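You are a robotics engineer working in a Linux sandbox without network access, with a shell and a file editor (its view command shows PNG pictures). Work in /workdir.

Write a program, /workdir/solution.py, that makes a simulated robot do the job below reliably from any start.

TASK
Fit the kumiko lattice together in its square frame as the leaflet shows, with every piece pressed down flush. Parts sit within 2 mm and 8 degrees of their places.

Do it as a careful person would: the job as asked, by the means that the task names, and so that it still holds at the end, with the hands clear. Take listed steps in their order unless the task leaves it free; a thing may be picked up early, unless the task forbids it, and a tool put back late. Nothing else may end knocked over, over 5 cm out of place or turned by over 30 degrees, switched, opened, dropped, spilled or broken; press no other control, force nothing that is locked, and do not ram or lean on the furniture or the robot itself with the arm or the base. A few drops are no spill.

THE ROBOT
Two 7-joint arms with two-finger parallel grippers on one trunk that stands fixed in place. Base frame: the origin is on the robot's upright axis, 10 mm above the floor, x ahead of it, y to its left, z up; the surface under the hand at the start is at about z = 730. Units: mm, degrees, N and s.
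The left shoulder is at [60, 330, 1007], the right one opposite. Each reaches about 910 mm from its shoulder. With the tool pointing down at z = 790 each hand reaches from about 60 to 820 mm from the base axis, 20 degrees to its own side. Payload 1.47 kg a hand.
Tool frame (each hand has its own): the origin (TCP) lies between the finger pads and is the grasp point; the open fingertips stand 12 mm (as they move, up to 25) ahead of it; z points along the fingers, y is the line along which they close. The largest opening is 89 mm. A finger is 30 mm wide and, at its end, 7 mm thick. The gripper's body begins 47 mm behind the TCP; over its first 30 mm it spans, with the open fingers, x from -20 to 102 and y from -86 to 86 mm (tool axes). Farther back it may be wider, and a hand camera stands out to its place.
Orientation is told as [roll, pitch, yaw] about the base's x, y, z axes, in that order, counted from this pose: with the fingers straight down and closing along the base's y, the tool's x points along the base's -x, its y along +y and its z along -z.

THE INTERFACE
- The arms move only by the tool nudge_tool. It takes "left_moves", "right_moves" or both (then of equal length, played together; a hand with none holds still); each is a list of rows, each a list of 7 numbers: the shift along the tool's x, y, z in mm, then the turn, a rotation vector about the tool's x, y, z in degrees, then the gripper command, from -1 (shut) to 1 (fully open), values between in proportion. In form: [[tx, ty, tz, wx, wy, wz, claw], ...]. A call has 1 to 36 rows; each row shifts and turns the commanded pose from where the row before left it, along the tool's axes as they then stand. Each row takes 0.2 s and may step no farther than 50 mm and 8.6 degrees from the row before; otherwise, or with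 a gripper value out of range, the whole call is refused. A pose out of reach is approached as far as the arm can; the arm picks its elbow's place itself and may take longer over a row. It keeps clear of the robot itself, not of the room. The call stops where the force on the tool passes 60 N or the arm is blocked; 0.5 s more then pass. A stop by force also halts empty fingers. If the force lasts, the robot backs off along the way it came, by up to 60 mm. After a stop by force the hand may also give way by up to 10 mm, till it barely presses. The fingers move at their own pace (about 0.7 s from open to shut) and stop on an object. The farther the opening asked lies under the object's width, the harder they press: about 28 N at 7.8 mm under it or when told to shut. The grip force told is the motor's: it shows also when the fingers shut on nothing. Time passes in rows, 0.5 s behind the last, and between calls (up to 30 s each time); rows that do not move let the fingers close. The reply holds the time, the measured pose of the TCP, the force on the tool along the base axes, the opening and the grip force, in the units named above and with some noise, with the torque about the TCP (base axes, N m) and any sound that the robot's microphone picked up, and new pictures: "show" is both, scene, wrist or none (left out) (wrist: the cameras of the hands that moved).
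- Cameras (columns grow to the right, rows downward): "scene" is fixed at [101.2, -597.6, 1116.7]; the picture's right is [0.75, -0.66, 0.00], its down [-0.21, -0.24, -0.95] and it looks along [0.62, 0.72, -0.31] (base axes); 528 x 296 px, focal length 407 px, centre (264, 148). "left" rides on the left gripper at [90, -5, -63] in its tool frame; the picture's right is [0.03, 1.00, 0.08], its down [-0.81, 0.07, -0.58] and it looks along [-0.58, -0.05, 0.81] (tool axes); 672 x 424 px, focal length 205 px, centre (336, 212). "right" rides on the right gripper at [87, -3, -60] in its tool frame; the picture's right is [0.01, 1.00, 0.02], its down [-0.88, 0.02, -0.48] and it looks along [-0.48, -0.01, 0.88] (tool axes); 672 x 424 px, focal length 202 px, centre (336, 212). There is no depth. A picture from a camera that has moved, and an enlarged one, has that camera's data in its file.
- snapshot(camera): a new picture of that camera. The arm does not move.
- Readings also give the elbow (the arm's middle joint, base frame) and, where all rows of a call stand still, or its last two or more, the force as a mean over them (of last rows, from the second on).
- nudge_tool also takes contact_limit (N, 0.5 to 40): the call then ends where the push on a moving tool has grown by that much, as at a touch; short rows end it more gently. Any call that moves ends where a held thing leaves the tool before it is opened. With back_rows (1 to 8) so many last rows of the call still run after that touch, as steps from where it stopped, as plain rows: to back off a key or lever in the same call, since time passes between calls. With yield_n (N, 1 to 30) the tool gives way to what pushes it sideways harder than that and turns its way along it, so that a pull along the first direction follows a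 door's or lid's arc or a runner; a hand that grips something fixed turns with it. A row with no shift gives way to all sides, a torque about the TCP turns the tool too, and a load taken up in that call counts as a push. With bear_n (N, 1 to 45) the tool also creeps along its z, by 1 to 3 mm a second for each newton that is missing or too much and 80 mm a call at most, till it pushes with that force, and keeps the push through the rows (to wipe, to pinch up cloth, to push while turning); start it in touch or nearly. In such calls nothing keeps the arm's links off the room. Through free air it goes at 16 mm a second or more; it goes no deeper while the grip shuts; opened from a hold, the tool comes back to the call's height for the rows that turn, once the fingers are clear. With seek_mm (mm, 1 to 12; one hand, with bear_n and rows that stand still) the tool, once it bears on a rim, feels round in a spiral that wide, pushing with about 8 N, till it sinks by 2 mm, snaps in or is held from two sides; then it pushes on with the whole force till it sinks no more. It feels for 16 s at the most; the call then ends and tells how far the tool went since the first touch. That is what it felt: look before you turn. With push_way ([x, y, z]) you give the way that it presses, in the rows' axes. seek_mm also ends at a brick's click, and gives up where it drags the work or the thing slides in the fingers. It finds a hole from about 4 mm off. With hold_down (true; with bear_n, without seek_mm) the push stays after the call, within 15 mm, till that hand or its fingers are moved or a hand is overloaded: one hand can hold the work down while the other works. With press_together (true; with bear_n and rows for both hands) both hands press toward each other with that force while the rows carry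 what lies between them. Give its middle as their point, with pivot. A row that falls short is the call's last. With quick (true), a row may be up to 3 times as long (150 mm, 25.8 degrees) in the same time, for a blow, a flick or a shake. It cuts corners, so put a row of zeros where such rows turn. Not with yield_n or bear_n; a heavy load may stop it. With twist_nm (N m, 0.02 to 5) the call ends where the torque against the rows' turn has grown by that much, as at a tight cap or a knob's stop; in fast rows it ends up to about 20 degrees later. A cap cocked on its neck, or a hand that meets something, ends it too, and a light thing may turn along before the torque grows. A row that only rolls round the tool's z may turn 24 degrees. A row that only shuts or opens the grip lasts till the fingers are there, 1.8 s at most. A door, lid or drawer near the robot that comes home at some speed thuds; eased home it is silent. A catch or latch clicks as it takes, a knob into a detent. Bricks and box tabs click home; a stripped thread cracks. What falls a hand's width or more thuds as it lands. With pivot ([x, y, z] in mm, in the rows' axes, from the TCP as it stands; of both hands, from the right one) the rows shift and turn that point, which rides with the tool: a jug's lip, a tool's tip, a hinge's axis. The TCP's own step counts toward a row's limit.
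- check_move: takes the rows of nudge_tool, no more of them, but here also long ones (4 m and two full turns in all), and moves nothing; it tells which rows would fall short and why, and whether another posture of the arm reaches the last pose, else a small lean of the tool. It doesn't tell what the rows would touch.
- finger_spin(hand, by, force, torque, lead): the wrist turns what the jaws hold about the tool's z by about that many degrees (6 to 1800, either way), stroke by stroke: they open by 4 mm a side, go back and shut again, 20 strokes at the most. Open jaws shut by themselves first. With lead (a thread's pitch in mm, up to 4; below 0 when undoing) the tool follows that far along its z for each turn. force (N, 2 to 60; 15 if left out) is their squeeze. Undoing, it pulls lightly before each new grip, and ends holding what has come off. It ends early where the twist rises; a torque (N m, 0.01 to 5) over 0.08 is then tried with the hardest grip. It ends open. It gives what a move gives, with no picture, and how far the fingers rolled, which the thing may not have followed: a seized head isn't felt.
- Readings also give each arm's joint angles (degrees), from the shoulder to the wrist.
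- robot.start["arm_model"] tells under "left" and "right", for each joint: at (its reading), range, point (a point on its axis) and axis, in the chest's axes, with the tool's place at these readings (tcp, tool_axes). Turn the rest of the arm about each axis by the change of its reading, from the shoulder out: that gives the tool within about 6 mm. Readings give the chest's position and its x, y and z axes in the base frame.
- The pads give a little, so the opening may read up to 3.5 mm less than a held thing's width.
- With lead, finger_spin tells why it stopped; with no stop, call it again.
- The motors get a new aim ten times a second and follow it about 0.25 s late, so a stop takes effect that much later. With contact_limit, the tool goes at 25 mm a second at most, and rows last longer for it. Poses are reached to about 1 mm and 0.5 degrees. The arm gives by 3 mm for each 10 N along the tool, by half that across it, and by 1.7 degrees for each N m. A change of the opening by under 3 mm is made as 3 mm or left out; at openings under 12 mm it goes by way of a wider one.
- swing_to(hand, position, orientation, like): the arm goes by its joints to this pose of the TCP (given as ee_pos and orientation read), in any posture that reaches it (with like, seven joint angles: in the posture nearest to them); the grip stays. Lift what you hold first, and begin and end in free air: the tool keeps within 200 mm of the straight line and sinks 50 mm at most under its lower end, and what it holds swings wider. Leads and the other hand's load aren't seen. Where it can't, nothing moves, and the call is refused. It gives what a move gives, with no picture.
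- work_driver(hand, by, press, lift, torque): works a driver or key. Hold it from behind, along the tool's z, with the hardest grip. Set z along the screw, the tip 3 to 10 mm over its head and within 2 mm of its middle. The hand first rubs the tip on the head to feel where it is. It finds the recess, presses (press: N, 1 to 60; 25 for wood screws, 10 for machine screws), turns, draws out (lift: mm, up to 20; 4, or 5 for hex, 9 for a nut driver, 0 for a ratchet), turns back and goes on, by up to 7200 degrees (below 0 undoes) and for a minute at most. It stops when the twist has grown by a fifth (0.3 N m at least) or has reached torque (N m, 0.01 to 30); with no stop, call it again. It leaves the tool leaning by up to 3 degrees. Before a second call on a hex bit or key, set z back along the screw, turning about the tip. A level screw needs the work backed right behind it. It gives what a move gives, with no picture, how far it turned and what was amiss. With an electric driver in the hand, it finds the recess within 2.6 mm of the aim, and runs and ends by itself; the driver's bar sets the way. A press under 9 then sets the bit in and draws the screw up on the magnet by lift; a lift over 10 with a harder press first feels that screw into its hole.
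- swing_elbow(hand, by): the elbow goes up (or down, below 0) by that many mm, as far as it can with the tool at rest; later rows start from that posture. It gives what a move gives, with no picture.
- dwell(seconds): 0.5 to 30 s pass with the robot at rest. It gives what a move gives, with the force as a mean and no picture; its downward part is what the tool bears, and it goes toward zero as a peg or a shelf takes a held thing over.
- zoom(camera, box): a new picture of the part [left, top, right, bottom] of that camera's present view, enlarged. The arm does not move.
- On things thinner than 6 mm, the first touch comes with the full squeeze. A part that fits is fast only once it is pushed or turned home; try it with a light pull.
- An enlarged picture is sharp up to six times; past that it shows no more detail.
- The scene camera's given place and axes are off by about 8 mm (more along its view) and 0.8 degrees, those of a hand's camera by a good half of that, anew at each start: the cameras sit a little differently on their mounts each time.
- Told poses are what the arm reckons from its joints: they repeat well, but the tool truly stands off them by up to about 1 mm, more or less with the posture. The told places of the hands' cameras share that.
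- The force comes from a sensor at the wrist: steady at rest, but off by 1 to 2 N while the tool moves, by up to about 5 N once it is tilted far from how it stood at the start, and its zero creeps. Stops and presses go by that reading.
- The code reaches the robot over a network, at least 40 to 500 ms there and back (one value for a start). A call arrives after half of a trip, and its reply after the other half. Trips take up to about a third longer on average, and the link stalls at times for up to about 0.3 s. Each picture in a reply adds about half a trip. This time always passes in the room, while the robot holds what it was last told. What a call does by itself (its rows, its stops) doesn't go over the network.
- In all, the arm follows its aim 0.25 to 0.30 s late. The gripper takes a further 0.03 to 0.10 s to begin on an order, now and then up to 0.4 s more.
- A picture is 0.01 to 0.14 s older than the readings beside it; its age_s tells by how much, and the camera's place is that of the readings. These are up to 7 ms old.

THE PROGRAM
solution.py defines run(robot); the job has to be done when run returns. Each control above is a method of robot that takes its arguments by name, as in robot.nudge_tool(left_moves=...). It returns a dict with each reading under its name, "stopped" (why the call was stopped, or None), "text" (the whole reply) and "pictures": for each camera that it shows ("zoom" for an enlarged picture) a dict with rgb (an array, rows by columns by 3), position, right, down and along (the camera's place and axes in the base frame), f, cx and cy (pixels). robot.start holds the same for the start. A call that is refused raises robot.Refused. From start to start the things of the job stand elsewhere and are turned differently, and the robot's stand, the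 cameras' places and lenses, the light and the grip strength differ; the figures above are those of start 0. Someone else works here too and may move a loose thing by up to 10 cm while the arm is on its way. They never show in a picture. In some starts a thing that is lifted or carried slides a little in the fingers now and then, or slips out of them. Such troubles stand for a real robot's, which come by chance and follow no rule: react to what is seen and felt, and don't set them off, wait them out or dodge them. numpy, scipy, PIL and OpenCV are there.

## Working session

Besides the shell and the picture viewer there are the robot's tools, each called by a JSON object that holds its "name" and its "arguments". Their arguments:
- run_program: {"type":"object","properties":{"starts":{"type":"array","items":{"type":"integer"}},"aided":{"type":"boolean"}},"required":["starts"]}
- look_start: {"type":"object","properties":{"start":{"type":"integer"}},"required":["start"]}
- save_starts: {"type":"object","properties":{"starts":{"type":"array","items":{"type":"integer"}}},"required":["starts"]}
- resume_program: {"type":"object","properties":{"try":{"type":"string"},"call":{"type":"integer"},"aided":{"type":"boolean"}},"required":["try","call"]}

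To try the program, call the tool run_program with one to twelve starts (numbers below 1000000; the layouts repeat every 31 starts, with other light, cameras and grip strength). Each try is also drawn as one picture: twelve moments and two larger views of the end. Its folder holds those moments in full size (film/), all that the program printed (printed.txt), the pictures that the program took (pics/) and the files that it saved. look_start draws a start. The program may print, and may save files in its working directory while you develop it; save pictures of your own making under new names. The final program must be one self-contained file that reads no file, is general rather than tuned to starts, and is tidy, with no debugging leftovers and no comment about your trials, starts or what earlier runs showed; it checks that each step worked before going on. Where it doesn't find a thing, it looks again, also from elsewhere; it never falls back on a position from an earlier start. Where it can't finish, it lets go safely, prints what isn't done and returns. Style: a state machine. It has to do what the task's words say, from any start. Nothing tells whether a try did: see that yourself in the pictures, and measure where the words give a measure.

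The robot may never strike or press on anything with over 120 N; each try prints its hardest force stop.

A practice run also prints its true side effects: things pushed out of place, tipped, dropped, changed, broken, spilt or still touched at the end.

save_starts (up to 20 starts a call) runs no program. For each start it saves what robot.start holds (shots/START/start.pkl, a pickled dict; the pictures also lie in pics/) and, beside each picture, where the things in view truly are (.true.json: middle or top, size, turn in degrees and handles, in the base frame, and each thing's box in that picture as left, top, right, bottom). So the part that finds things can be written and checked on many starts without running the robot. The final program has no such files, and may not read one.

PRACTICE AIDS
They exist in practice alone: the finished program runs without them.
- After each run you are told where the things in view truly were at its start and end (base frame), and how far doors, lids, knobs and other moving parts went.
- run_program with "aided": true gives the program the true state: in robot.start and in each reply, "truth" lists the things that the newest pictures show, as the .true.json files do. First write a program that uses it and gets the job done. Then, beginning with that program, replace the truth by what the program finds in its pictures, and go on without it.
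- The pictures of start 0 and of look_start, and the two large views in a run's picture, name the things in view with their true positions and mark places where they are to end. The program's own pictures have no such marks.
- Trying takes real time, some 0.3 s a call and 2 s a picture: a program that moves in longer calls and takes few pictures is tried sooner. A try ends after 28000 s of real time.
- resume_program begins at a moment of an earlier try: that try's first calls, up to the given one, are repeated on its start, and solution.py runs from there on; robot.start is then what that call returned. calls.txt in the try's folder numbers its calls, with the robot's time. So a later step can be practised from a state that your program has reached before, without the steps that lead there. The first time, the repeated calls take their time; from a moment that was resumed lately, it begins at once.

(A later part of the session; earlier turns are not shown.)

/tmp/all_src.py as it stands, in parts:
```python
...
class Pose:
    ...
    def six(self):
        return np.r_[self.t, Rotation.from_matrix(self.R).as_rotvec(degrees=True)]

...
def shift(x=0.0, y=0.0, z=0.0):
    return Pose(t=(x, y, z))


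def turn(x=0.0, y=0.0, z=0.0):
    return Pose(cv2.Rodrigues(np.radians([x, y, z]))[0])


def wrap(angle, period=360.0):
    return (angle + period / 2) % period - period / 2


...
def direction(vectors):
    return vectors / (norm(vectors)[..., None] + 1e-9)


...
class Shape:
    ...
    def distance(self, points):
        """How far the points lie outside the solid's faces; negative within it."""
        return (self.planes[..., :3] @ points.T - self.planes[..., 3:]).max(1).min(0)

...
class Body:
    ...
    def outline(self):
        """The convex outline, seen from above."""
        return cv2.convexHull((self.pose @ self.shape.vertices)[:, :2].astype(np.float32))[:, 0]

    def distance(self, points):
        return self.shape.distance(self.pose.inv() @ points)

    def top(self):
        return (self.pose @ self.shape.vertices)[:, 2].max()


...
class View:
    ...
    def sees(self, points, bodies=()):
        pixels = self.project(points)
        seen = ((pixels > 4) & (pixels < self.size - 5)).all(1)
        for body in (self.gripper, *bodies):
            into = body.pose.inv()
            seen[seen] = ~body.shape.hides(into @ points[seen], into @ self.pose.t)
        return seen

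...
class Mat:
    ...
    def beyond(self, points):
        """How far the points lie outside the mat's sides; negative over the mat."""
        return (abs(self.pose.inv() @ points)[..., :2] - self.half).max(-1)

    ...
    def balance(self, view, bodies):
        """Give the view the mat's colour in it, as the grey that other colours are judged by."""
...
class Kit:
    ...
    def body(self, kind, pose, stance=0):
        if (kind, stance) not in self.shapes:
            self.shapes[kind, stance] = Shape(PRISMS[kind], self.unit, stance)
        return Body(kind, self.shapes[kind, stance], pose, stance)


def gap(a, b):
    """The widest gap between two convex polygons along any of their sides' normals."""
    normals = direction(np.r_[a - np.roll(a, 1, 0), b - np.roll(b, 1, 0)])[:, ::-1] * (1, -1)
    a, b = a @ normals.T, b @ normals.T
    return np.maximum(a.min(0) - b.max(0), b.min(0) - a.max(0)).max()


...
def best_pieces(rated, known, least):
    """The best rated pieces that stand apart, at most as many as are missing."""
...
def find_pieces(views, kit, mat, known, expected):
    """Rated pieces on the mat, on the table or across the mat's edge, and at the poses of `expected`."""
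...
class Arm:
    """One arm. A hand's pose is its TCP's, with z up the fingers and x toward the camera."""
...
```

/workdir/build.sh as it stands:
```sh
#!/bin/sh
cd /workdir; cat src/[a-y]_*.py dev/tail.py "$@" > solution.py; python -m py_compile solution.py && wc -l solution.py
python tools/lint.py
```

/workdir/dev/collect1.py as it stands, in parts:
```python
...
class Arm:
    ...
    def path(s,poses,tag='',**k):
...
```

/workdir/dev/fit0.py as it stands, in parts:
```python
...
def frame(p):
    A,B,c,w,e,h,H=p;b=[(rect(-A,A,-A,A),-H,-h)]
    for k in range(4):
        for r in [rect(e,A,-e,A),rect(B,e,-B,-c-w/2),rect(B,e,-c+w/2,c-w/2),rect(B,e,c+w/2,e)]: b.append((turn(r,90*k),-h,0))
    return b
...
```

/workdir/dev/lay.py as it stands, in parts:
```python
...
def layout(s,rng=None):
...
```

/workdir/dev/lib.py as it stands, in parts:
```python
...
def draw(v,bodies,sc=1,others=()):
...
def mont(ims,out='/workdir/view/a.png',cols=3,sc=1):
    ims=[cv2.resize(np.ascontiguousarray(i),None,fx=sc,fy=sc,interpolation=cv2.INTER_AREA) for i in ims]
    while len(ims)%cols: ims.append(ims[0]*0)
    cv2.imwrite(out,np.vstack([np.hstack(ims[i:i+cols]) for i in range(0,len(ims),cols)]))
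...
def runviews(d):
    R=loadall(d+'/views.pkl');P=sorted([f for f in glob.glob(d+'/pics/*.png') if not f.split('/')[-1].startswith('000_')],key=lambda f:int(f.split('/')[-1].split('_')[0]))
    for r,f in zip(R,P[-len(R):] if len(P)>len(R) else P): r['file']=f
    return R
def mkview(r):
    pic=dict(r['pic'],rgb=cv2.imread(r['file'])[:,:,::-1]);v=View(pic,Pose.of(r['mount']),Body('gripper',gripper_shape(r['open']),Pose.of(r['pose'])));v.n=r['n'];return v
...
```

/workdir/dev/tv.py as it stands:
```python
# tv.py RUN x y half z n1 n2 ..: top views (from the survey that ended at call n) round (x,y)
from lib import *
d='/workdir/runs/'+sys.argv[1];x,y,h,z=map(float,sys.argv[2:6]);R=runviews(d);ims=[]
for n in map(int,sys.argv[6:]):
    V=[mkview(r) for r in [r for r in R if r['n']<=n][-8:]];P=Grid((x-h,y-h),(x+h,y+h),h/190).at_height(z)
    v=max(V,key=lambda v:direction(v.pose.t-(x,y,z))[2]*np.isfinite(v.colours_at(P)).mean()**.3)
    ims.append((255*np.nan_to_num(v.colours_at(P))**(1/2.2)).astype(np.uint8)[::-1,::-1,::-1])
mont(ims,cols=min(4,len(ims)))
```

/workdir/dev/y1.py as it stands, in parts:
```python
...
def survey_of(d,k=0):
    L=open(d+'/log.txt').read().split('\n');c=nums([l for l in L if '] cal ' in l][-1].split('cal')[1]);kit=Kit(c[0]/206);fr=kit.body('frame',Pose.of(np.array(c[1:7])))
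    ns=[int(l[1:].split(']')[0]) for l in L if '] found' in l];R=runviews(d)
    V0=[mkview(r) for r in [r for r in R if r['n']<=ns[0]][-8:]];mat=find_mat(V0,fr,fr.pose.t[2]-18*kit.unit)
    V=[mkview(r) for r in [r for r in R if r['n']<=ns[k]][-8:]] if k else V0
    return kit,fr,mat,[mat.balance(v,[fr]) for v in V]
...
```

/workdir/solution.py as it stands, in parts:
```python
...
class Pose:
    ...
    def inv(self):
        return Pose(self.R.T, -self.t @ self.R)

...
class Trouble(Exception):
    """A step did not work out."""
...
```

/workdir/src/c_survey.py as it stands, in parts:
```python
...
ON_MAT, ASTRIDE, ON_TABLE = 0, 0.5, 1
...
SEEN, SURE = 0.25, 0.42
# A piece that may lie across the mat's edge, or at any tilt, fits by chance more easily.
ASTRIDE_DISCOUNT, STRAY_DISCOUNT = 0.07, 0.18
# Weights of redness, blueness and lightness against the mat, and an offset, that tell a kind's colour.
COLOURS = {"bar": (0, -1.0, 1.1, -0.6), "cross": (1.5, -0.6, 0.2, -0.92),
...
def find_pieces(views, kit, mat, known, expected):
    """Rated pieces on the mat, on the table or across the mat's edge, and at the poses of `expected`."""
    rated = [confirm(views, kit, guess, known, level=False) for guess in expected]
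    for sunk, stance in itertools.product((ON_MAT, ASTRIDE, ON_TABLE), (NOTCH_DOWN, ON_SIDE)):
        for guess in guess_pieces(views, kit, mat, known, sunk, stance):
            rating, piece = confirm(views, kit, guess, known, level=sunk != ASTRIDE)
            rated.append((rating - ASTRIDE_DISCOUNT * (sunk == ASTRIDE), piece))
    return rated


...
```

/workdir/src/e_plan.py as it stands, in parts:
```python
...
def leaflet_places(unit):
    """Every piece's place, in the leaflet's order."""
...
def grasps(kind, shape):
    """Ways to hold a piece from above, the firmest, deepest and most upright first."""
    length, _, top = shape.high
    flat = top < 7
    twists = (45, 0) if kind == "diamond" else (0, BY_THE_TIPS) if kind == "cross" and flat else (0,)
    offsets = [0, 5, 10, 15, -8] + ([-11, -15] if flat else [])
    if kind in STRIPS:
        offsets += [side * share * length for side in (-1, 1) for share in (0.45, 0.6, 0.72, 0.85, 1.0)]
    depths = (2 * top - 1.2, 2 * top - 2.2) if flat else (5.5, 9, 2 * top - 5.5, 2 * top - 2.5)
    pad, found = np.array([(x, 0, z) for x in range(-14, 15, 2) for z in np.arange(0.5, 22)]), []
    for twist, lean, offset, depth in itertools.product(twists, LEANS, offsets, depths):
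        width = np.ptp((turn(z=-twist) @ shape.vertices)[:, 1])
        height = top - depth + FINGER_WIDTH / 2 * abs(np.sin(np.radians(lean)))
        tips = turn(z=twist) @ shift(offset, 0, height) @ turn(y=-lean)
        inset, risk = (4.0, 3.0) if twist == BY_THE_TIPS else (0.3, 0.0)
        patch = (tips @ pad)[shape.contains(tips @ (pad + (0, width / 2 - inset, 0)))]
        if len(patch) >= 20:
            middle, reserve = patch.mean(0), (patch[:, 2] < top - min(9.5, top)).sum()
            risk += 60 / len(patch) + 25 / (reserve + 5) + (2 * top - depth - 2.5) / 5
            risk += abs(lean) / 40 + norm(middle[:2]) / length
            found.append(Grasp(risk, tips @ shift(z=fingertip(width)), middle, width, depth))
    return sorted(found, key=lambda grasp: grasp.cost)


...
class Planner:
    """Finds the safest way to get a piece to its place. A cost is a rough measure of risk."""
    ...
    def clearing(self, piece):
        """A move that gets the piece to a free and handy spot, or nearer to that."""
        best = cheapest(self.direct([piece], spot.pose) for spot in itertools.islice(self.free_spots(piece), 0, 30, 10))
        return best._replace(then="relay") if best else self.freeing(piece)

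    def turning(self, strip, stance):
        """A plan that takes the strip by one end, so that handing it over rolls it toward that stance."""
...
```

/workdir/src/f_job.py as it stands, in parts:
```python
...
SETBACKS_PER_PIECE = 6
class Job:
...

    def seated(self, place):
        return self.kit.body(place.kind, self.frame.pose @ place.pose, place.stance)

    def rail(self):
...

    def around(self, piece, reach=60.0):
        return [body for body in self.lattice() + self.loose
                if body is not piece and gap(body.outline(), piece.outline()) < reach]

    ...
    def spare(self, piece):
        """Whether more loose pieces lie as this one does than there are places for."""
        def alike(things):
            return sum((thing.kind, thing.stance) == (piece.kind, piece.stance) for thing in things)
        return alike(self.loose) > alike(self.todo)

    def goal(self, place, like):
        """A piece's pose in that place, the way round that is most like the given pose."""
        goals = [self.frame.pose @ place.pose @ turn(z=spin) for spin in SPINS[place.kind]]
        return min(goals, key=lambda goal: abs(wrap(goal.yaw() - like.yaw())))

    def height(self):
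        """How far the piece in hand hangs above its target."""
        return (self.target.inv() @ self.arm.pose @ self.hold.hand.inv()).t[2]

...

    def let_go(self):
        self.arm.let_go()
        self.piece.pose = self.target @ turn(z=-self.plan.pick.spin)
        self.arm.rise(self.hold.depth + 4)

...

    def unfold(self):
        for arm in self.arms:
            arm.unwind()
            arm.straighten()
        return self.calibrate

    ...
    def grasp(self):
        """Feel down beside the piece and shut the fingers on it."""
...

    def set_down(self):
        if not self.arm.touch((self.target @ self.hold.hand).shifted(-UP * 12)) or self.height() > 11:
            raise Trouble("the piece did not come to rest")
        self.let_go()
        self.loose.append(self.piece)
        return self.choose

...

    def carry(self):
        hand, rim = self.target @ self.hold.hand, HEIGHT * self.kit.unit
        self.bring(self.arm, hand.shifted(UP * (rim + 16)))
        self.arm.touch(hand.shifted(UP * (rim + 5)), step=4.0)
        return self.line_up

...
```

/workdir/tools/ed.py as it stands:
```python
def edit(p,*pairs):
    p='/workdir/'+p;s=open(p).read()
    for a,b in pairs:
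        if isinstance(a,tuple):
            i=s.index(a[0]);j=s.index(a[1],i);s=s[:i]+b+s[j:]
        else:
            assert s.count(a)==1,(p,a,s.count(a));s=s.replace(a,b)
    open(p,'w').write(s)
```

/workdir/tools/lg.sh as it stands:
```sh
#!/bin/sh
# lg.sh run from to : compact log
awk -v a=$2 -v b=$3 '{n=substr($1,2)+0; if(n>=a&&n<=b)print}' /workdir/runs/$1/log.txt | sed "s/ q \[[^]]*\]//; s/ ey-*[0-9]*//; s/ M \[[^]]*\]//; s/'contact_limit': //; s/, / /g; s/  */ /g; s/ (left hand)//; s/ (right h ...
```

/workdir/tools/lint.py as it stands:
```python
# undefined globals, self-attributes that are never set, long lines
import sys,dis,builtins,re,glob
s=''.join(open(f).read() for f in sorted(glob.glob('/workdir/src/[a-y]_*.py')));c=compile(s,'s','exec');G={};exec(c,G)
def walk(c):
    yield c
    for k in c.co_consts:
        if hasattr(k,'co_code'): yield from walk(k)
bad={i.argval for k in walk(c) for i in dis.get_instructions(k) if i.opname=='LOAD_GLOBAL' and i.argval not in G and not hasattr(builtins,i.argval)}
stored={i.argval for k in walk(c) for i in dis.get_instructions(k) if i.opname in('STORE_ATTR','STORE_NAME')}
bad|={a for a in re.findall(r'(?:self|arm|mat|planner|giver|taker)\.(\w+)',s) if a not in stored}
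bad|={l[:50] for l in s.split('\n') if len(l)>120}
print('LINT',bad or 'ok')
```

{"name": "run_program", "arguments": {"starts": [43,45,46,47]}}

```text
start 43: the program ran to its end; ended at 2177 s after 1021 calls; force stops 0; side effects: none; picture: runs/026_start43/film.png
truly, at the start (base frame, mm): lattice frame middle [707.0, -41.0, 757.0], turned -5.0 degrees; long bar middle [705.0, 122.0, 751.0], turned -173.0 degrees; long bar middle [675.0, 146.0, 751.0], turned 11.0 degrees; long bar middle [660.0, 187.0, 751.0], turned 3.0 degrees; long bar middle [661.0, 225.0, 751.0], turned 5.0 degrees; cross piece middle [748.0, -193.0, 751.0], turned -9.0 degrees; cross piece middle [770.0, -258.0, 751.0], turned 172.0 degrees; cross piece middle [758.0, -337.0, 751.0], turned -30.0 degrees; cross piece middle [879.0, -330.0, 751.0], turned -51.0 degrees; cross piece middle [653.0, -201.0, 751.0], turned 5.0 degrees; cross piece middle [636.0, -247.0, 751.0], turned -180.0 degrees; cross piece middle [673.0, -278.0, 751.0], turned -174.0 degrees; cross piece middle [665.0, -324.0, 751.0], turned 5.0 degrees; green diamond middle [462.0, 161.0, 742.0], turned 2.0 degrees; green diamond middle [659.0, -385.0, 751.0], turned 116.0 degrees; green diamond middle [699.0, 286.0, 751.0], turned 139.0 degrees
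truly, at the end (base frame, mm): lattice frame middle [715.0, -35.0, 757.0], turned -1.0 degrees; long bar middle [750.0, -36.0, 763.0], turned -91.0 degrees; long bar middle [679.0, -35.0, 763.0], turned -91.0 degrees; long bar middle [715.0, 0.0, 763.0], turned -1.0 degrees; long bar middle [714.0, -70.0, 763.0], turned -1.0 degrees; cross piece middle [646.0, 37.0, 763.0], turned -46.0 degrees; cross piece middle [783.0, -107.0, 763.0], turned 133.0 degrees; cross piece middle [787.0, 34.0, 763.0], turned 44.0 degrees; cross piece middle [642.0, -104.0, 763.0], turned 44.0 degrees; cross piece middle [787.0, 34.0, 763.0], turned -46.0 degrees; cross piece middle [643.0, -104.0, 763.0], turned -46.0 degrees; cross piece middle [783.0, -107.0, 763.0], turned -135.0 degrees; cross piece middle [646.0, 36.0, 763.0], turned -136.0 degrees; green diamond middle [644.0, -34.0, 763.0], turned -91.0 degrees; green diamond middle [785.0, -37.0, 763.0], turned 179.0 degrees; green diamond middle [716.0, 35.0, 763.0], turned 89.0 degrees
Setback in carry: the piece slipped out of the fingers
Setback in approach: the piece is not where it was
Setback in carry: the piece slipped out of the fingers
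Setback in carry: the piece slipped out of the fingers
Setback in carry: the piece slipped out of the fingers
Setback in approach: the piece is not where it was
Setback in carry: the piece slipped out of the fingers
Setback in carry: the piece slipped out of the fingers
Setback in carry: the piece slipped out of the fingers
The lattice is complete.

start 45: the program ran to its end; ended at 3020 s after 1185 calls; force stops 0; side effects: none; picture: runs/026_start45/film.png
truly, at the start (base frame, mm): lattice frame middle [705.0, -108.0, 759.0], turned -93.0 degrees; long bar middle [692.0, 28.0, 754.0], turned -9.0 degrees; long bar middle [715.0, 93.0, 754.0], turned -11.0 degrees; long bar middle [728.0, 127.0, 754.0], turned -180.0 degrees; long bar middle [729.0, 182.0, 754.0], turned 165.0 degrees; cross piece middle [729.0, -275.0, 754.0], turned 123.0 degrees; cross piece middle [678.0, -336.0, 754.0], turned 105.0 degrees; cross piece middle [810.0, -412.0, 754.0], turned 126.0 degrees; cross piece middle [766.0, -454.0, 754.0], turned 63.0 degrees; cross piece middle [632.0, -239.0, 754.0], turned 179.0 degrees; cross piece middle [629.0, -299.0, 754.0], turned -173.0 degrees; cross piece middle [614.0, -342.0, 754.0], turned -176.0 degrees; cross piece middle [606.0, -385.0, 754.0], turned 180.0 degrees; green diamond middle [575.0, 252.0, 754.0], turned 12.0 degrees; green diamond middle [695.0, 232.0, 754.0], turned -127.0 degrees; green diamond middle [628.0, -442.0, 754.0], turned 163.0 degrees
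truly, at the end (base frame, mm): lattice frame middle [705.0, -108.0, 759.0], turned -93.0 degrees; long bar middle [736.0, -110.0, 764.0], turned 87.0 degrees; long bar middle [674.0, -107.0, 764.0], turned -93.0 degrees; long bar middle [706.0, -77.0, 764.0], turned 177.0 degrees; long bar middle [703.0, -139.0, 764.0], turned 177.0 degrees; cross piece middle [746.0, -30.0, 774.0], turned 177.0 degrees; cross piece middle [770.0, -50.0, 764.0], turned -139.0 degrees; cross piece middle [646.0, -42.0, 764.0], turned 132.0 degrees; cross piece middle [764.0, -173.0, 764.0], turned -48.0 degrees; cross piece middle [632.0, -239.0, 754.0], turned 179.0 degrees; cross piece middle [629.0, -299.0, 754.0], turned -173.0 degrees; cross piece middle [614.0, -342.0, 754.0], turned -176.0 degrees; cross piece middle [607.0, -385.0, 754.0], turned 180.0 degrees; green diamond middle [575.0, 252.0, 754.0], turned 12.0 degrees; green diamond middle [695.0, 232.0, 754.0], turned -127.0 degrees; green diamond middle [628.0, -442.0, 754.0], turned 163.0 degrees
Setback in carry: the piece slipped out of the fingers
Setback in carry: the piece slipped out of the fingers
Setback in approach: the piece is not where it was
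Setback in carry: the piece slipped out of the fingers
Setback in choose: there is no way to take a piece for the far left lower cross piece
Setback in choose: there is no way to take a piece for the far left lower cross piece
Setback in choose: there is no way to take a piece for the far right lower cross piece
Setback in choose: there is no way to take a piece for the far right lower cross piece
Setback in choose: there is no way to take a piece for the far right lower cross piece
Setback in choose: there is no way to take a piece for the near left lower cross piece
Setback in choose: there is no way to take a piece for the near left lower cross piece
Setback in choose: there is no way to take a piece for the near left lower cross piece
Setback in choose: there is no way to take a piece for the near right lower cross piece
Setback in choose: there is no way to take a piece for the near right lower cross piece
Setback in choose: there is no way to take a piece for the near right lower cross piece
Setback in choose: there is no way to take a piece for the near right lower cross piece
Setback in choose: there is no way to take a piece for the near right lower cross piece
Setback in choose: there is no way to take a piece for the near right lower cross piece
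Setback in choose: there is no way to take a piece for the near right lower cross piece
Not done: near right lower cross piece, far left upper cross piece, far right upper cross piece, near left upper cross piece, near right upper cross piece, far diamond, near diamond, left diamond, right diamond, ring.

start 46: the program ran to its end; ended at 2094 s after 983 calls; force stops 0; side effects: none; picture: runs/026_start46/film.png
truly, at the start (base frame, mm): lattice frame middle [685.0, -45.0, 760.0], turned -87.0 degrees; long bar middle [669.0, 93.0, 755.0], turned 3.0 degrees; long bar middle [671.0, 137.0, 755.0], turned 1.0 degrees; long bar middle [661.0, 171.0, 755.0], turned 174.0 degrees; long bar middle [686.0, 205.0, 755.0], turned -2.0 degrees; cross piece middle [723.0, -193.0, 755.0], turned -3.0 degrees; cross piece middle [761.0, -260.0, 755.0], turned 170.0 degrees; cross piece middle [781.0, -374.0, 755.0], turned 123.0 degrees; cross piece middle [761.0, -308.0, 755.0], turned -168.0 degrees; cross piece middle [605.0, -211.0, 755.0], turned 158.0 degrees; cross piece middle [615.0, -248.0, 755.0], turned 13.0 degrees; cross piece middle [599.0, -286.0, 755.0], turned 28.0 degrees; cross piece middle [600.0, -324.0, 755.0], turned 33.0 degrees; green diamond middle [463.0, 98.0, 746.0], turned -12.0 degrees; green diamond middle [643.0, 255.0, 755.0], turned 167.0 degrees; green diamond middle [718.0, 264.0, 755.0], turned 75.0 degrees
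truly, at the end (base frame, mm): lattice frame middle [685.0, -45.0, 760.0], turned -87.0 degrees; long bar middle [717.0, -44.0, 766.0], turned 93.0 degrees; long bar middle [654.0, -47.0, 766.0], turned -87.0 degrees; long bar middle [684.0, -14.0, 766.0], turned -177.0 degrees; long bar middle [687.0, -76.0, 766.0], turned 3.0 degrees; cross piece middle [751.0, -105.0, 766.0], turned 137.0 degrees; cross piece middle [745.0, 20.0, 766.0], turned -133.0 degrees; cross piece middle [625.0, -111.0, 766.0], turned -132.0 degrees; cross piece middle [619.0, 15.0, 766.0], turned 138.0 degrees; cross piece middle [625.0, -111.0, 766.0], turned 137.0 degrees; cross piece middle [619.0, 15.0, 766.0], turned 48.0 degrees; cross piece middle [751.0, -105.0, 766.0], turned 48.0 degrees; cross piece middle [745.0, 20.0, 766.0], turned -42.0 degrees; green diamond middle [748.0, -42.0, 766.0], turned 3.0 degrees; green diamond middle [622.0, -48.0, 766.0], turned -87.0 degrees; green diamond middle [682.0, 18.0, 766.0], turned 93.0 degrees
Setback in carry: the piece slipped out of the fingers
Setback in carry: the piece slipped out of the fingers
Setback in carry: the piece slipped out of the fingers
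Setback in carry: the piece slipped out of the fingers
Setback in approach: the piece is not where it was
Setback in carry: the piece slipped out of the fingers
Setback in carry: the piece slipped out of the fingers
The lattice is complete.

start 47: the program ran to its end; ended at 2288 s after 979 calls; force stops 0; side effects: none; picture: runs/026_start47/film.png
truly, at the start (base frame, mm): lattice frame middle [674.0, -71.0, 768.0], turned -94.0 degrees; long bar middle [683.0, 76.0, 762.0], turned -4.0 degrees; long bar middle [679.0, 111.0, 762.0], turned -3.0 degrees; long bar middle [688.0, 151.0, 762.0], turned -4.0 degrees; long bar middle [701.0, 195.0, 762.0], turned -10.0 degrees; cross piece middle [735.0, -218.0, 762.0], turned 3.0 degrees; cross piece middle [733.0, -258.0, 762.0], turned -12.0 degrees; cross piece middle [728.0, -289.0, 762.0], turned 161.0 degrees; cross piece middle [788.0, -367.0, 762.0], turned 110.0 degrees; cross piece middle [606.0, -214.0, 762.0], turned 177.0 degrees; cross piece middle [616.0, -243.0, 762.0], turned -167.0 degrees; cross piece middle [593.0, -313.0, 762.0], turned -9.0 degrees; cross piece middle [604.0, -346.0, 762.0], turned 162.0 degrees; green diamond middle [538.0, 158.0, 762.0], turned 7.0 degrees; green diamond middle [627.0, 296.0, 760.0], turned -36.0 degrees; green diamond middle [726.0, 247.0, 762.0], turned -134.0 degrees
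truly, at the end (base frame, mm): lattice frame middle [674.0, -70.0, 768.0], turned -94.0 degrees; long bar middle [711.0, -73.0, 774.0], turned 86.0 degrees; long bar middle [638.0, -68.0, 774.0], turned 87.0 degrees; long bar middle [672.0, -106.0, 774.0], turned 176.0 degrees; long bar middle [677.0, -34.0, 774.0], turned -4.0 degrees; cross piece middle [607.0, 6.0, 774.0], turned -48.0 degrees; cross piece middle [598.0, -137.0, 774.0], turned -139.0 degrees; cross piece middle [750.0, -3.0, 774.0], turned -139.0 degrees; cross piece middle [741.0, -147.0, 774.0], turned -49.0 degrees; cross piece middle [750.0, -3.0, 774.0], turned 131.0 degrees; cross piece middle [741.0, -147.0, 774.0], turned -138.0 degrees; cross piece middle [598.0, -137.0, 774.0], turned -48.0 degrees; cross piece middle [607.0, 6.0, 774.0], turned -138.0 degrees; green diamond middle [746.0, -75.0, 774.0], turned -4.0 degrees; green diamond middle [602.0, -66.0, 774.0], turned -3.0 degrees; green diamond middle [679.0, 2.0, 774.0], turned 177.0 degrees
Setback in carry: the piece slipped out of the fingers
Setback in choose: there is no way to take a piece for the right long bar
Setback in carry: the piece slipped out of the fingers
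Setback in carry: the piece slipped out of the fingers
Setback in carry: the piece slipped out of the fingers
Setback in approach: the piece is not where it was
The lattice is complete.
```

```bash
cd /workdir; python tools/rec.py 026 | cut -c1-330; for s in 43 45 46 47; do grep -c inject runs/026_start$s/log.txt; done
```

```text
== t43
  {95 slipped out of} f16 118:Ll0d8m0c1.3@695,126,745 v.00 {120 is not where i} f16 143:Ll0d8m-15c1.6@666,119,745 v.75 relay 155:Rl0d8m-48c1.9@484,-33,735 v.73 hand_over relay f16 198:Rl0d16m0c1.2@484,-35,740 v.79 carry press
  {242 slipped out of} f15 265:Ll8d16m-9c1.7@660,186,750 v.87 carry press
  {472 slipped out of} f8 495:Rl22d16m-12c3.3@672,-277,749 v.70 carry press
  {529 slipped out of} f6 f6 <cross 90 [ 619 -105 784] tilt 104 r 0.23> 576:Rl0d5m0c2.8@742,-189,743 v.69 relay 590:Ll0d5m-25c2.2@457,-5,734 v.78 hand_over relay f6 f6 657:Ll10d16m12c3.1@555,31,749 v.17 {659 is not where i} f6 f6 <cross 90 [649 -96 777] tilt 4 r 0.72> 706:Rl0d5m-25c2.9@649,-96,776 v.74 hand_over relay f7 749:Ll1
  {783 slipped out of} f6 806:Rl10d16m12c3.1@554,32,749 v.68 carry press
  {841 slipped out of} f5 864:Rl29d16m1c3.8@658,-385,749 v.65 carry press
  {970 slipped out of} f1 993:Ll15d13m0c5.6@601,309,749 v.61 carry press
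== t45
  {61 slipped out of} f16 f16 <bar 90 [718 -9 777] tilt 1 r 0.77> 108:Rl0d7m-57c2.6@718,-9,777 v.71 hand_over relay f17 151:Rl0d14m10c1.8@507,-6,744 v.82 carry press
  {267 slipped out of} f14 290:Rl0d7m-42c1.7@513,-23,740 v.00 {294 is not where i} f14 317:Ll0d7m-42c1.7@419,-32,740 v.77 hand_over relay f14 358:Rl0d14m0c1.3@509,23,744 v.86 carry press
  {398 slipped out of} f12 f12 <cross 90 [757 -55 771] tilt 20 r 0.65> {445 no way to take} f12 f12 <cross 90 [757 -55 770] tilt 20 r 0.65> {491 no way to take} f12 f12 <cross 90 [757 -55 771] tilt 20 r 0.67> 537:Rl29d14m19c4.4@678,-336,753 v.64 carry press
  {568 no way to take} f11 f11 <cross 90 [746 -30 775] tilt 29 r 0.71> {615 no way to take} f11 f11 <cross 90 [746 -30 775] tilt 28 r 0.73> {661 no way to take} f11 f11 <cross 90 [746 -30 775] tilt 28 r 0.71> 707:Rl8d14m3c2.8@766,-454,753 v.60 carry press
  {737 no way to take} f10 f10 <cross 90 [746 -30 775] tilt 28 r 0.71> {784 no way to take} f10 f10 <cross 90 [746 -30 775] tilt 29 r 0.72> {830 no way to take} f10 f10 <cross 90 [747 -30 774] tilt 28 r 0.73> 876:Rl22d14m20c4.6@809,-412,753 v.62 carry press
  {906 no way to take} f9 f9 <cross 90 [747 -30 775] tilt 29 r 0.73> <cross 180 [777 211 775] tilt 67 r 0.21> {953 no way to take} f9 f9 <cross 90 [746 -30 774] tilt 29 r 0.71> {999 no way to take} f9 f9 <cross 90 [746 -30 774] tilt 28 r 0.71> {1045 no way to take} f9 f9 <cross 90 [746 -30 775] tilt 28 r 0.71> {1091 no way to ta
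== t46
  {186 slipped out of} f13 209:Rl22d14m0c2.8@760,-260,755 v.62 carry press
  {248 slipped out of} f11 f11 <cross 90 [730 -75 778] tilt 3 r 0.68> 295:Rl0d5m-22c3.9@730,-74,778 v.73 hand_over relay f12 338:Rl15d14m2c2.5@541,-47,755 v.76 carry press
  {462 slipped out of} f10 485:Rl0d14m-21c1.6@605,-211,755 v.63 hand_over relay f9 f9 <cross 0 [ 598 -100 782] tilt 1 r 0.67> <cross 180 [ 662 -405 757] tilt 52 r 0.26> 552:Rl8d14m-11c3.3@597,-100,782 v.69 carry press
  {744 slipped out of} f5 767:Rl29d14m3c4.1@467,90,746 v.69 carry press
  {796 is not where i} f4 819:Ll0d11m0c3.3@633,205,755 v.54 carry press
  {851 slipped out of} f3 874:Ll0d11m0c3.6@704,170,755 v.52 carry press
  {931 slipped out of} f1 954:Rl0d11m0c5.2@643,-434,751 v.52 carry press
== t47
  {62 slipped out of} f17 85:Rl0d16m-65c3.2@683,76,762 v.76 carry press
  {223 no way to take} f14 246:Ll0d8m0c1.2@688,167,757 v.75 relay 258:Ll0d8m-49c2.2@466,3,747 v.82 hand_over relay f14 300:Rl0d16m0c1.1@467,3,752 v.86 carry {311 slipped out of} f13 f13 <bar 180 [589 -61 793] tilt 0 r 0.82> 358:Rl0d16m-8c1.6@589,-61,793 v.82 carry press
  {426 slipped out of} f11 f11 <cross 90 [ 747 -154 779] tilt 17 r 0.72> 473:Rl10d6m-6c5.5@746,-154,779 v.78 relay 487:Rl10d16m8c4.7@787,-366,761 v.71 relay 499:Rl8d16m10c2.3@436,-84,752 v.64 carry press
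  {722 slipped out of} f6 745:Rl0d6m28c3.7@601,-213,755 v.73 relay 759:Rl0d6m-25c2.2@442,5,746 v.83 hand_over relay f6 801:Ll15d16m-11c3.2@624,113,762 v.81 carry press
  {926 is not where i} f1 949:Rl0d13m0c4.3@580,-491,752 v.49 carry press
6
3
6
4
```

```bash
cd /workdir; tools/lg.sh 026_start46 452 506 | grep -v "fit " | grep "STATE\|plan\|found\|TOUCH" | cut -c1-150; cd dev; python tv.py 026_start45 745 -45 70 775 444 614; cp ../view/a.png ../view/b.png; python tv.py 026_start46 600 -130 130 765 484 526; python -c "
import cv2,numpy as np
a,b=cv2.imread('../view/b.png'),cv2.imread('../view/a.png');h=min(a.shape[0],b.shape[0]);cv2.imwrite('../view/a.png',cv2.resize(np.hstack([a[:h],b[:h]]),None,fx=.85,fy=.85))"
```

```text
[455] STATE grasp near right lower cross piece
[460] STATE carry near right lower cross piece
[462] STATE recover near right lower cross piece
[467] STATE choose near right lower cross piece
[467] STATE survey near right lower cross piece
[485] found 10 [('d' 0 0.55) ('c' 180 0.53) ('c' 180 0.46)] [('c' 180 0.29) ('c' 180 0.24)]
[485] STATE choose near right lower cross piece
[485] STATE approach near right lower cross piece
[485] plan R l0 d14 m-21 c1.6 op 15.4 at [ 605.4 -211.1 755.3 -0. 0. -21.6]
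[489] STATE grasp near right lower cross piece
[494] STATE hand_over near right lower cross piece
[501] STATE choose near right lower cross piece
[501] STATE relay near right lower cross piece
[505] STATE set_down near right lower cross piece
[506] . l 12 {2.5} t 1137.8 [537.2 -135.4 775.0] [-0.3 -0.1 87.7] F [-0.4 0.2 1.0] op 16.7 g 27.8 S 8: TOUCH; 
```

View /workdir/view/a.png

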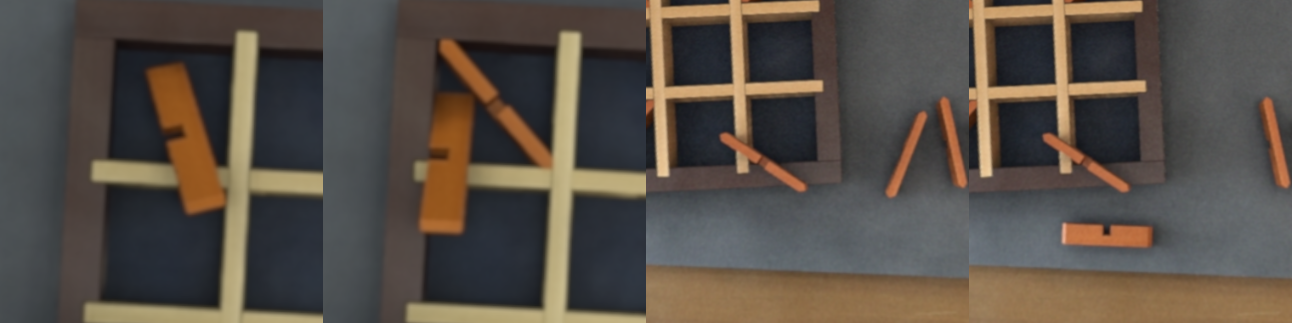

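```bash
cd /workdir/dev; cat > z11.py <<'EOF'
# coverage of plans for toppled strips: on the mat, on the lattice, leaning in a cell
from y1 import *
class RB: start=pickle.load(open('/workdir/shots/0/start.pkl','rb'))
rng=np.random.default_rng(1);arms=[Arm(RB,h) for h in('left','right')];mode=sys.argv[1];N=int(sys.argv[2]);res=Counter();bad=[];t0=time.time()
LY=[layout(s)[:3] for s in range(12)]
while sum(res.values())<N:
    kit,mat,fr=LY[rng.integers(12)];u=kit.unit;A=leaflet_places(u);known=[fr]+[kit.body(p.kind,fr.pose@p.pose,p.stance) for p in A[:4]]
    for a in arms: a.obstacles=[mat.leaflet]
    b=kit.body('cross',None,90);h=b.shape.high[2];yaw=rng.uniform(0,360)
    if mode=='mat':
        b.pose=shift(rng.uniform(560,820),fr.pose.t[1]-rng.uniform(100,320),mat.level+h)@turn(z=yaw)
        if gap(b.outline(),fr.outline())<0 or mat.beyond(b.pose.t)>0: continue
    elif mode=='top': b.pose=fr.pose@shift(*rng.uniform(-95,95,2)*u,8*u+h)@turn(z=yaw)
    else:
        c=rng.integers(-1,2,2)*60*u+rng.uniform(-20,20,2)*u;ok=False
        pts=np.array([(x,y,-h) for x in np.arange(-33*u,33*u,1) for y in (-8*u,0,8*u)])
        for tilt in range(5,45):
            b.pose=fr.pose@shift(*c,-8*u+.2)@turn(z=yaw)@turn(y=-tilt)@shift(33*u,0,h)
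            if min(k.distance(b.pose@pts).min() for k in known)>0: ok=True;break
        if not ok or b.pose.t[2]>fr.top()+h: continue
    P=Planner(arms,mat,fr.pose.t,known,[b],[]);p=P.turning(b,0) or P.clearing(b)
    k='none' if not p else 'shove '+p.piece.kind if isinstance(p,Shove) else p.then+(' tips' if p.grasp.width>50 else '');res[k]+=1
    if not p: bad.append((*b.pose.t[:2].astype(int).tolist(),int(wrap(yaw)),int(b.pose.tilt())))
print(mode,dict(res),'%.0fs'%(time.time()-t0),bad[:10])
EOF
(python z11.py mat 40; python z11.py top 40) > /tmp/a.out 2>&1 & python z11.py cell 40; cat > z12.py <<'EOF'
from y1 import *
run,n,nd,k=sys.argv[1],*map(int,sys.argv[2:5])
d='/workdir/runs/'+run;kit,fr,mat,_=survey_of(d);R=runviews(d)
V=[mkview(r) for r in [r for r in R if r['n']<=n][-k:]]
known=[fr]+[kit.body(p.kind,fr.pose@p.pose,p.stance) for p in leaflet_places(kit.unit)[:nd]]
for v in V: mat.balance(v,known)
C=find_pieces(V,kit,mat,known,[]);L=best_pieces(C,known,.25)
for r,b in sorted(C,key=lambda c:c[0]):
    if b in L[-2:]: print('%.2f'%r,b.kind,b.stance,b.pose.six(),mat.beyond(b.pose.t))
b=L[-1];W=sorted([v for v in V if v.sees(b.pose@b.shape.top_edges[:,0],known).mean()>.5],key=lambda v:-direction(v.pose.t-b.pose.t)[2])[:4];print(len(W))
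mont([draw(v,[b],1,known) for v in W[:2]],cols=2)
EOF
python z12.py 026_start46 485 7 8; wait; cat /tmp/a.out
```

```text
cell {'hand_over': 14, 'relay': 23, 'none': 3} 13s [(761, -18, -124, 25), (717, -36, -145, 25), (788, -73, 113, 19)]
0.47 cross 180 [ 455.02 -563.17  746.09   -0.     -0.01    3.45] 159.35509759601484
0.53 cross 180 [ 599.76 -286.8   755.17   -0.03   -0.01   27.77] -99.24553830518482
1
mat {'relay': 7, 'hand_over': 27, 'relay tips': 1, 'none': 2, 'shove frame': 1, 'shove cross': 2} 9s [(778, -239, 93, 0), (787, -230, -49, 0)]
top {'hand_over': 30, 'relay': 8, 'relay tips': 2} 6s []
```

```bash
cd /workdir; python - <<'EOF'
import sys;sys.path.insert(0,'tools')
from ed import edit
edit('src/e_plan.py',('(2 * top - 1.2, 2 * top - 2.2) if flat','(2 * top - 1.2, 2 * top - 2.2, 2 * top + 3) if flat'),
('if len(patch) >= 20:','if len(patch) >= (11 if flat else 20):'))
edit('src/c_survey.py',('''            rated.append((rating - ASTRIDE_DISCOUNT * (sunk == ASTRIDE), piece))
''','''            remoteness = np.interp(mat.beyond(piece.pose.t), (70, 150), (0, 1))
            rated.append((rating - ASTRIDE_DISCOUNT * (sunk == ASTRIDE) - REMOTE_DISCOUNT * remoteness, piece))
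'''),('''# A piece that may lie across the mat's edge, or at any tilt, fits by chance more easily.
ASTRIDE_DISCOUNT, STRAY_DISCOUNT = 0.07, 0.18
''','''# A fit is more likely chance if the piece lies across the mat's edge, far from the mat, or at any tilt.
ASTRIDE_DISCOUNT, REMOTE_DISCOUNT, STRAY_DISCOUNT = 0.07, 0.15, 0.18
'''))
EOF
cd dev; (python z11.py mat 150; python z11.py top 100) > /tmp/a.out 2>&1 & python z11.py cell 200; wait; cat /tmp/a.out
```

```text
cell {'hand_over': 87, 'relay': 110, 'none': 3} 91s [(788, -73, 113, 19), (764, 51, -103, 23), (778, 11, 104, 25)]
mat {'relay': 55, 'hand_over': 87, 'relay tips': 3, 'shove frame': 1, 'none': 3, 'shove cross': 1} 61s [(787, -230, -49, 0), (814, -156, -67, 0), (801, -369, -79, 0)]
top {'hand_over': 77, 'relay': 22, 'relay tips': 1} 23s []
```

```bash
cd /workdir; cd dev; python mkresume.py 026_start45 398; cd ..; ./build.sh dev/resume.py
```

```text
['far long bar', 'near long bar', 'left long bar', 'right long bar']
1854 solution.py
LINT ok
```

{"name": "resume_program", "arguments": {"try": "026_start45", "call": 398}}

```text
start 45: the program ran to its end; ended at 1823 s after 459 calls; force stops 0; side effects: none; picture: runs/027_start45/film.png
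truly, at the start (base frame, mm): lattice frame middle [705.0, -108.0, 759.0], turned -93.0 degrees; long bar middle [692.0, 28.0, 754.0], turned -9.0 degrees; long bar middle [715.0, 93.0, 754.0], turned -11.0 degrees; long bar middle [728.0, 127.0, 754.0], turned -180.0 degrees; long bar middle [729.0, 182.0, 754.0], turned 165.0 degrees; cross piece middle [729.0, -275.0, 754.0], turned 123.0 degrees; cross piece middle [678.0, -336.0, 754.0], turned 105.0 degrees; cross piece middle [810.0, -412.0, 754.0], turned 126.0 degrees; cross piece middle [766.0, -454.0, 754.0], turned 63.0 degrees; cross piece middle [632.0, -239.0, 754.0], turned 179.0 degrees; cross piece middle [629.0, -299.0, 754.0], turned -173.0 degrees; cross piece middle [614.0, -342.0, 754.0], turned -176.0 degrees; cross piece middle [606.0, -385.0, 754.0], turned 180.0 degrees; green diamond middle [575.0, 252.0, 754.0], turned 12.0 degrees; green diamond middle [695.0, 232.0, 754.0], turned -127.0 degrees; green diamond middle [628.0, -442.0, 754.0], turned 163.0 degrees
truly, at the end (base frame, mm): lattice frame middle [705.0, -108.0, 759.0], turned -93.0 degrees; long bar middle [736.0, -110.0, 764.0], turned 87.0 degrees; long bar middle [674.0, -106.0, 764.0], turned -93.0 degrees; long bar middle [706.0, -77.0, 764.0], turned 177.0 degrees; long bar middle [703.0, -140.0, 764.0], turned 177.0 degrees; cross piece middle [639.0, -167.0, 764.0], turned 42.0 degrees; cross piece middle [764.0, -173.0, 764.0], turned -48.0 degrees; cross piece middle [646.0, -42.0, 764.0], turned 132.0 degrees; cross piece middle [771.0, -50.0, 764.0], turned 42.0 degrees; cross piece middle [770.0, -50.0, 764.0], turned 132.0 degrees; cross piece middle [764.0, -174.0, 764.0], turned -138.0 degrees;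 cross piece middle [646.0, -42.0, 764.0], turned -138.0 degrees; cross piece middle [639.0, -167.0, 764.0], turned 132.0 degrees; green diamond middle [642.0, -105.0, 764.0], turned -93.0 degrees; green diamond middle [701.0, -170.0, 764.0], turned 177.0 degrees; green diamond middle [767.0, -112.0, 764.0], turned -93.0 degrees
The lattice is complete.
```

```bash
cd /workdir; printf '#!/bin/sh\ncd /workdir; cat src/[a-y]_*.py > solution.py; python tools/lint.py; wc -l solution.py; md5sum solution.py\n' > final.sh; chmod +x final.sh; ./final.sh; sed -n '/def choose/,/def begin/p' src/f_job.py; grep -n "open(\|pickle\|print(" solution.py; grep -n "#" solution.py | cut -c1-140
```

```text
LINT ok
1747 solution.py
c177b8cbb56d08daea2872b79923620f  solution.py
    def choose(self):
        """Decide what to do next."""
        if not self.todo:
            return self.review
        self.count("getting hold of a piece", 10)
        planner, places = self.planner(), self.open_places()
        if self.arm.load_width:
            self.target = planner.resting_place(self.arm, self.piece, self.hold)
            return self.relay
        if not self.surveyed:
            return self.survey
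        kind, stance = places[0].kind, places[0].stance
        pieces = [piece for piece in self.loose if piece.kind == kind and (piece.stance == stance or self.spare(piece))]
        if self.setbacks < SETBACKS_PER_PIECE / 2:
            pieces = [piece for piece in self.loose if gap(piece.outline(), self.frame.outline()) < -4] or pieces
        ready = [piece for piece in pieces if (piece.kind, piece.stance) == (kind, stance)]
        if not pieces:
            raise Trouble(f"no piece for the {places[0].name} is to be seen")
        for place, piece in itertools.product(places, ready):
            if (abs((self.goal(place, piece.pose).inv() @ piece.pose).six()) < (3, 3, 4, 8, 8, 8)).all():
                self.loose.remove(piece)
                self.place, self.arm = place, max(self.arms, key=lambda arm: arm.slack(piece.pose))
                return self.press
        for place in places if ready else []:
            self.place, self.plan = place, planner.next_move(ready, self.frame.pose @ place.pose)
            if self.plan:
                return self.begin
        awkward = [piece for piece in pieces if piece not in ready]
        for piece in sorted(awkward, key=lambda piece: piece.stance != ON_SIDE):
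            self.plan = (piece.kind == kind and planner.turning(piece, stance)) or planner.clearing(piece)
            if self.plan:
                return self.begin
        raise Trouble(f"there is no way to take a piece for the {places[0].name}")

    def begin(self):
1319:                print(f"Setback in {state.__name__}: {trouble}")
1325:            print(f"Not done: {', '.join(place.name for place in self.todo)}.")
1327:            print("The lattice is complete.")
17:# The kit's proportions, in kit units. The size of a unit is measured on the frame.
26:# The mat under the kit, in mm.
29:# The gripper, in mm.
35:# ---------------------------------------------------------------- geometry
234:# ------------------------------------------------------------------ vision
429:# ------------------------------------------------------------------ survey
437:# The ratings (0 to 1) from which a fitted piece counts as seen, and as seen beyond doubt.
439:# A fit is more likely chance if the piece lies across the mat's edge, far from the mat, or at any tilt.
441:# Weights of redness, blueness and lightness against the mat, and an offset, that tell a kind's colour.
746:# -------------------------------------------------------------------- arms
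748:# Takes a vector from the hand's axes to the tool's.
750:# The outermost points of the gripper's body and camera, in the hand's axes.
961:# ---------------------------------------------------------------- planning
963:# Where a piece belongs; `pose` is in the frame's axes.
965:# A way to hold a piece; `hand` is in the piece's axes, and `middle` is where the pads bear on it.
967:# A grasp on a piece where it lies; `hand` is in the base's axes.
969:# A piece is taken and brought to `target`; `then` names the state of the job that follows the grasp.
971:# The shut fingers come down at `hand` and slide the piece along by moving `way`.
974:# Where, on the table, both arms reach with ease.
977:# A cross piece has pointed ends and topples easily.
979:# How far the frame may be slid from where it stood at first.
981:# The hand's leans in a grasp, and the twist at which it takes a toppled cross piece from end to end.
1272:# ----------------------------------------------------------------- the job
1274:# About how high the frame's top is, till it has been measured.
1276:# Where the left hand looks for the frame, till it sees it.
1278:# Hand poses (offset from the frame's top, yaw, lean) from which the left camera is calibrated; the right mirrors them.
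1280:# Rounds of spots, from the frame's middle, that the left camera surveys; the right mirrors them.
1283:# How far apart, along a strip, two hands hold it.
1285:# A piece that is felt to stand less than this many mm proud is flush.
1308:        # The work in hand: which arm has which piece by which grasp, and the pose that it is to bring it to.
1329:    # -- helpers
1417:    # -- states: getting to know the scene
1530:    # -- states: getting hold of a piece
1627:    # -- states: seating a piece
1710:    # -- states: setbacks and the end
```

```bash
cd /workdir; python - <<'EOF'
import sys;sys.path.insert(0,'tools')
from ed import edit
edit('src/f_job.py',(('        kind, stance = places[0].kind','                self.loose.remove(piece)\n                self.place, self.arm'),'''        kind, stance = places[0].kind, places[0].stance
        pieces = self.candidates(kind, stance)
        if not pieces:
            raise Trouble(f"no piece for the {places[0].name} is to be seen")
        ready = [piece for piece in pieces if (piece.kind, piece.stance) == (kind, stance)]
        for place, piece in itertools.product(places, ready):
            if self.nearly_seated(piece, place):
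'''),
('''    def goal(self, place, like):''','''    def candidates(self, kind, stance):
        """The loose pieces to deal with next: any that lie on the frame, or else those that can serve as asked."""
        in_the_way = [piece for piece in self.loose if gap(piece.outline(), self.frame.outline()) < -4]
        if in_the_way and self.setbacks < SETBACKS_PER_PIECE / 2:
            return in_the_way
        return [piece for piece in self.loose if piece.kind == kind and (piece.stance == stance or self.spare(piece))]

    def goal(self, place, like):'''),
('''    def height(self):''','''    def nearly_seated(self, piece, place):
        """Whether the piece only wants pressing to be in that place."""
        return (abs((self.goal(place, piece.pose).inv() @ piece.pose).six()) < (3, 3, 4, 8, 8, 8)).all()

    def height(self):'''),
('"""Decide what to do next."""','"""Decide what to do next: empty the hand, look round, press a piece home, fetch one, or first right it."""'),
('''    def set_down(self):
''','''    def set_down(self):
        """Lower the piece in hand till it rests, and let go."""
'''),
('''    def carry(self):
''','''    def carry(self):
        """Bring the piece in hand to just over its place."""
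'''),
('''    def unfold(self):
''','''    def unfold(self):
        """Bring both arms into their usual posture."""
'''),
('''    def seated(self, place):
''','''    def seated(self, place):
        """The body of a piece that sits in that place."""
'''),
('''    def around(self, piece, reach=60.0):
''','''    def around(self, piece, reach=60.0):
        """The other bodies within that many mm of the piece."""
'''),
('''    def let_go(self):
''','''    def let_go(self):
        """Leave the piece in hand at its target, and draw the fingers off it."""
'''))
EOF
./final.sh; cp solution.py /tmp/final_v1.py
```

```text
LINT ok
1762 solution.py
e62b8c47f50f8c957a67750ab700a772  solution.py
```

{"name": "run_program", "arguments": {"starts": [18]}}

```text
start 18: the program ran to its end; ended at 968 s after 516 calls; force stops 0; side effects: none; picture: runs/028_start18/film.png
truly, at the start (base frame, mm): lattice frame middle [681.0, -32.0, 766.0], turned -84.0 degrees; long bar middle [670.0, 125.0, 761.0], turned -7.0 degrees; long bar middle [691.0, 165.0, 761.0], turned 2.0 degrees; long bar middle [667.0, 196.0, 761.0], turned 3.0 degrees; long bar middle [669.0, 228.0, 761.0], turned 5.0 degrees; cross piece middle [799.0, -171.0, 761.0], turned -21.0 degrees; cross piece middle [776.0, -229.0, 761.0], turned 7.0 degrees; cross piece middle [767.0, -352.0, 761.0], turned -109.0 degrees; cross piece middle [768.0, -298.0, 761.0], turned -162.0 degrees; cross piece middle [636.0, -189.0, 761.0], turned 15.0 degrees; cross piece middle [635.0, -222.0, 761.0], turned 13.0 degrees; cross piece middle [667.0, -251.0, 761.0], turned -162.0 degrees; cross piece middle [638.0, -301.0, 761.0], turned 6.0 degrees; green diamond middle [446.0, 75.0, 752.0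], turned 21.0 degrees; green diamond middle [613.0, 292.0, 761.0], turned -72.0 degrees; green diamond middle [696.0, 288.0, 761.0], turned 29.0 degrees
truly, at the end (base frame, mm): lattice frame middle [681.0, -32.0, 766.0], turned -84.0 degrees; long bar middle [714.0, -29.0, 772.0], turned -84.0 degrees; long bar middle [649.0, -35.0, 772.0], turned -84.0 degrees; long bar middle [685.0, -65.0, 772.0], turned 6.0 degrees; long bar middle [678.0, 0.0, 772.0], turned 6.0 degrees; cross piece middle [623.0, -103.0, 772.0], turned 51.0 degrees; cross piece middle [740.0, 39.0, 772.0], turned 51.0 degrees; cross piece middle [753.0, -90.0, 772.0], turned 141.0 degrees; cross piece middle [609.0, 26.0, 772.0], turned 141.0 degrees; cross piece middle [609.0, 26.0, 772.0], turned 51.0 degrees; cross piece middle [623.0, -103.0, 772.0], turned -39.0 degrees; cross piece middle [753.0, -91.0, 772.0], turned -129.0 degrees; cross piece middle [740.0, 40.0, 772.0], turned 140.0 degrees; green diamond middle [747.0, -26.0, 772.0], turned 96.0 degrees; green diamond middle [616.0, -39.0, 772.0], turned 6.0 degrees; green diamond middle [675.0, 33.0, 772.0], turned 7.0 degrees
The lattice is complete.
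```

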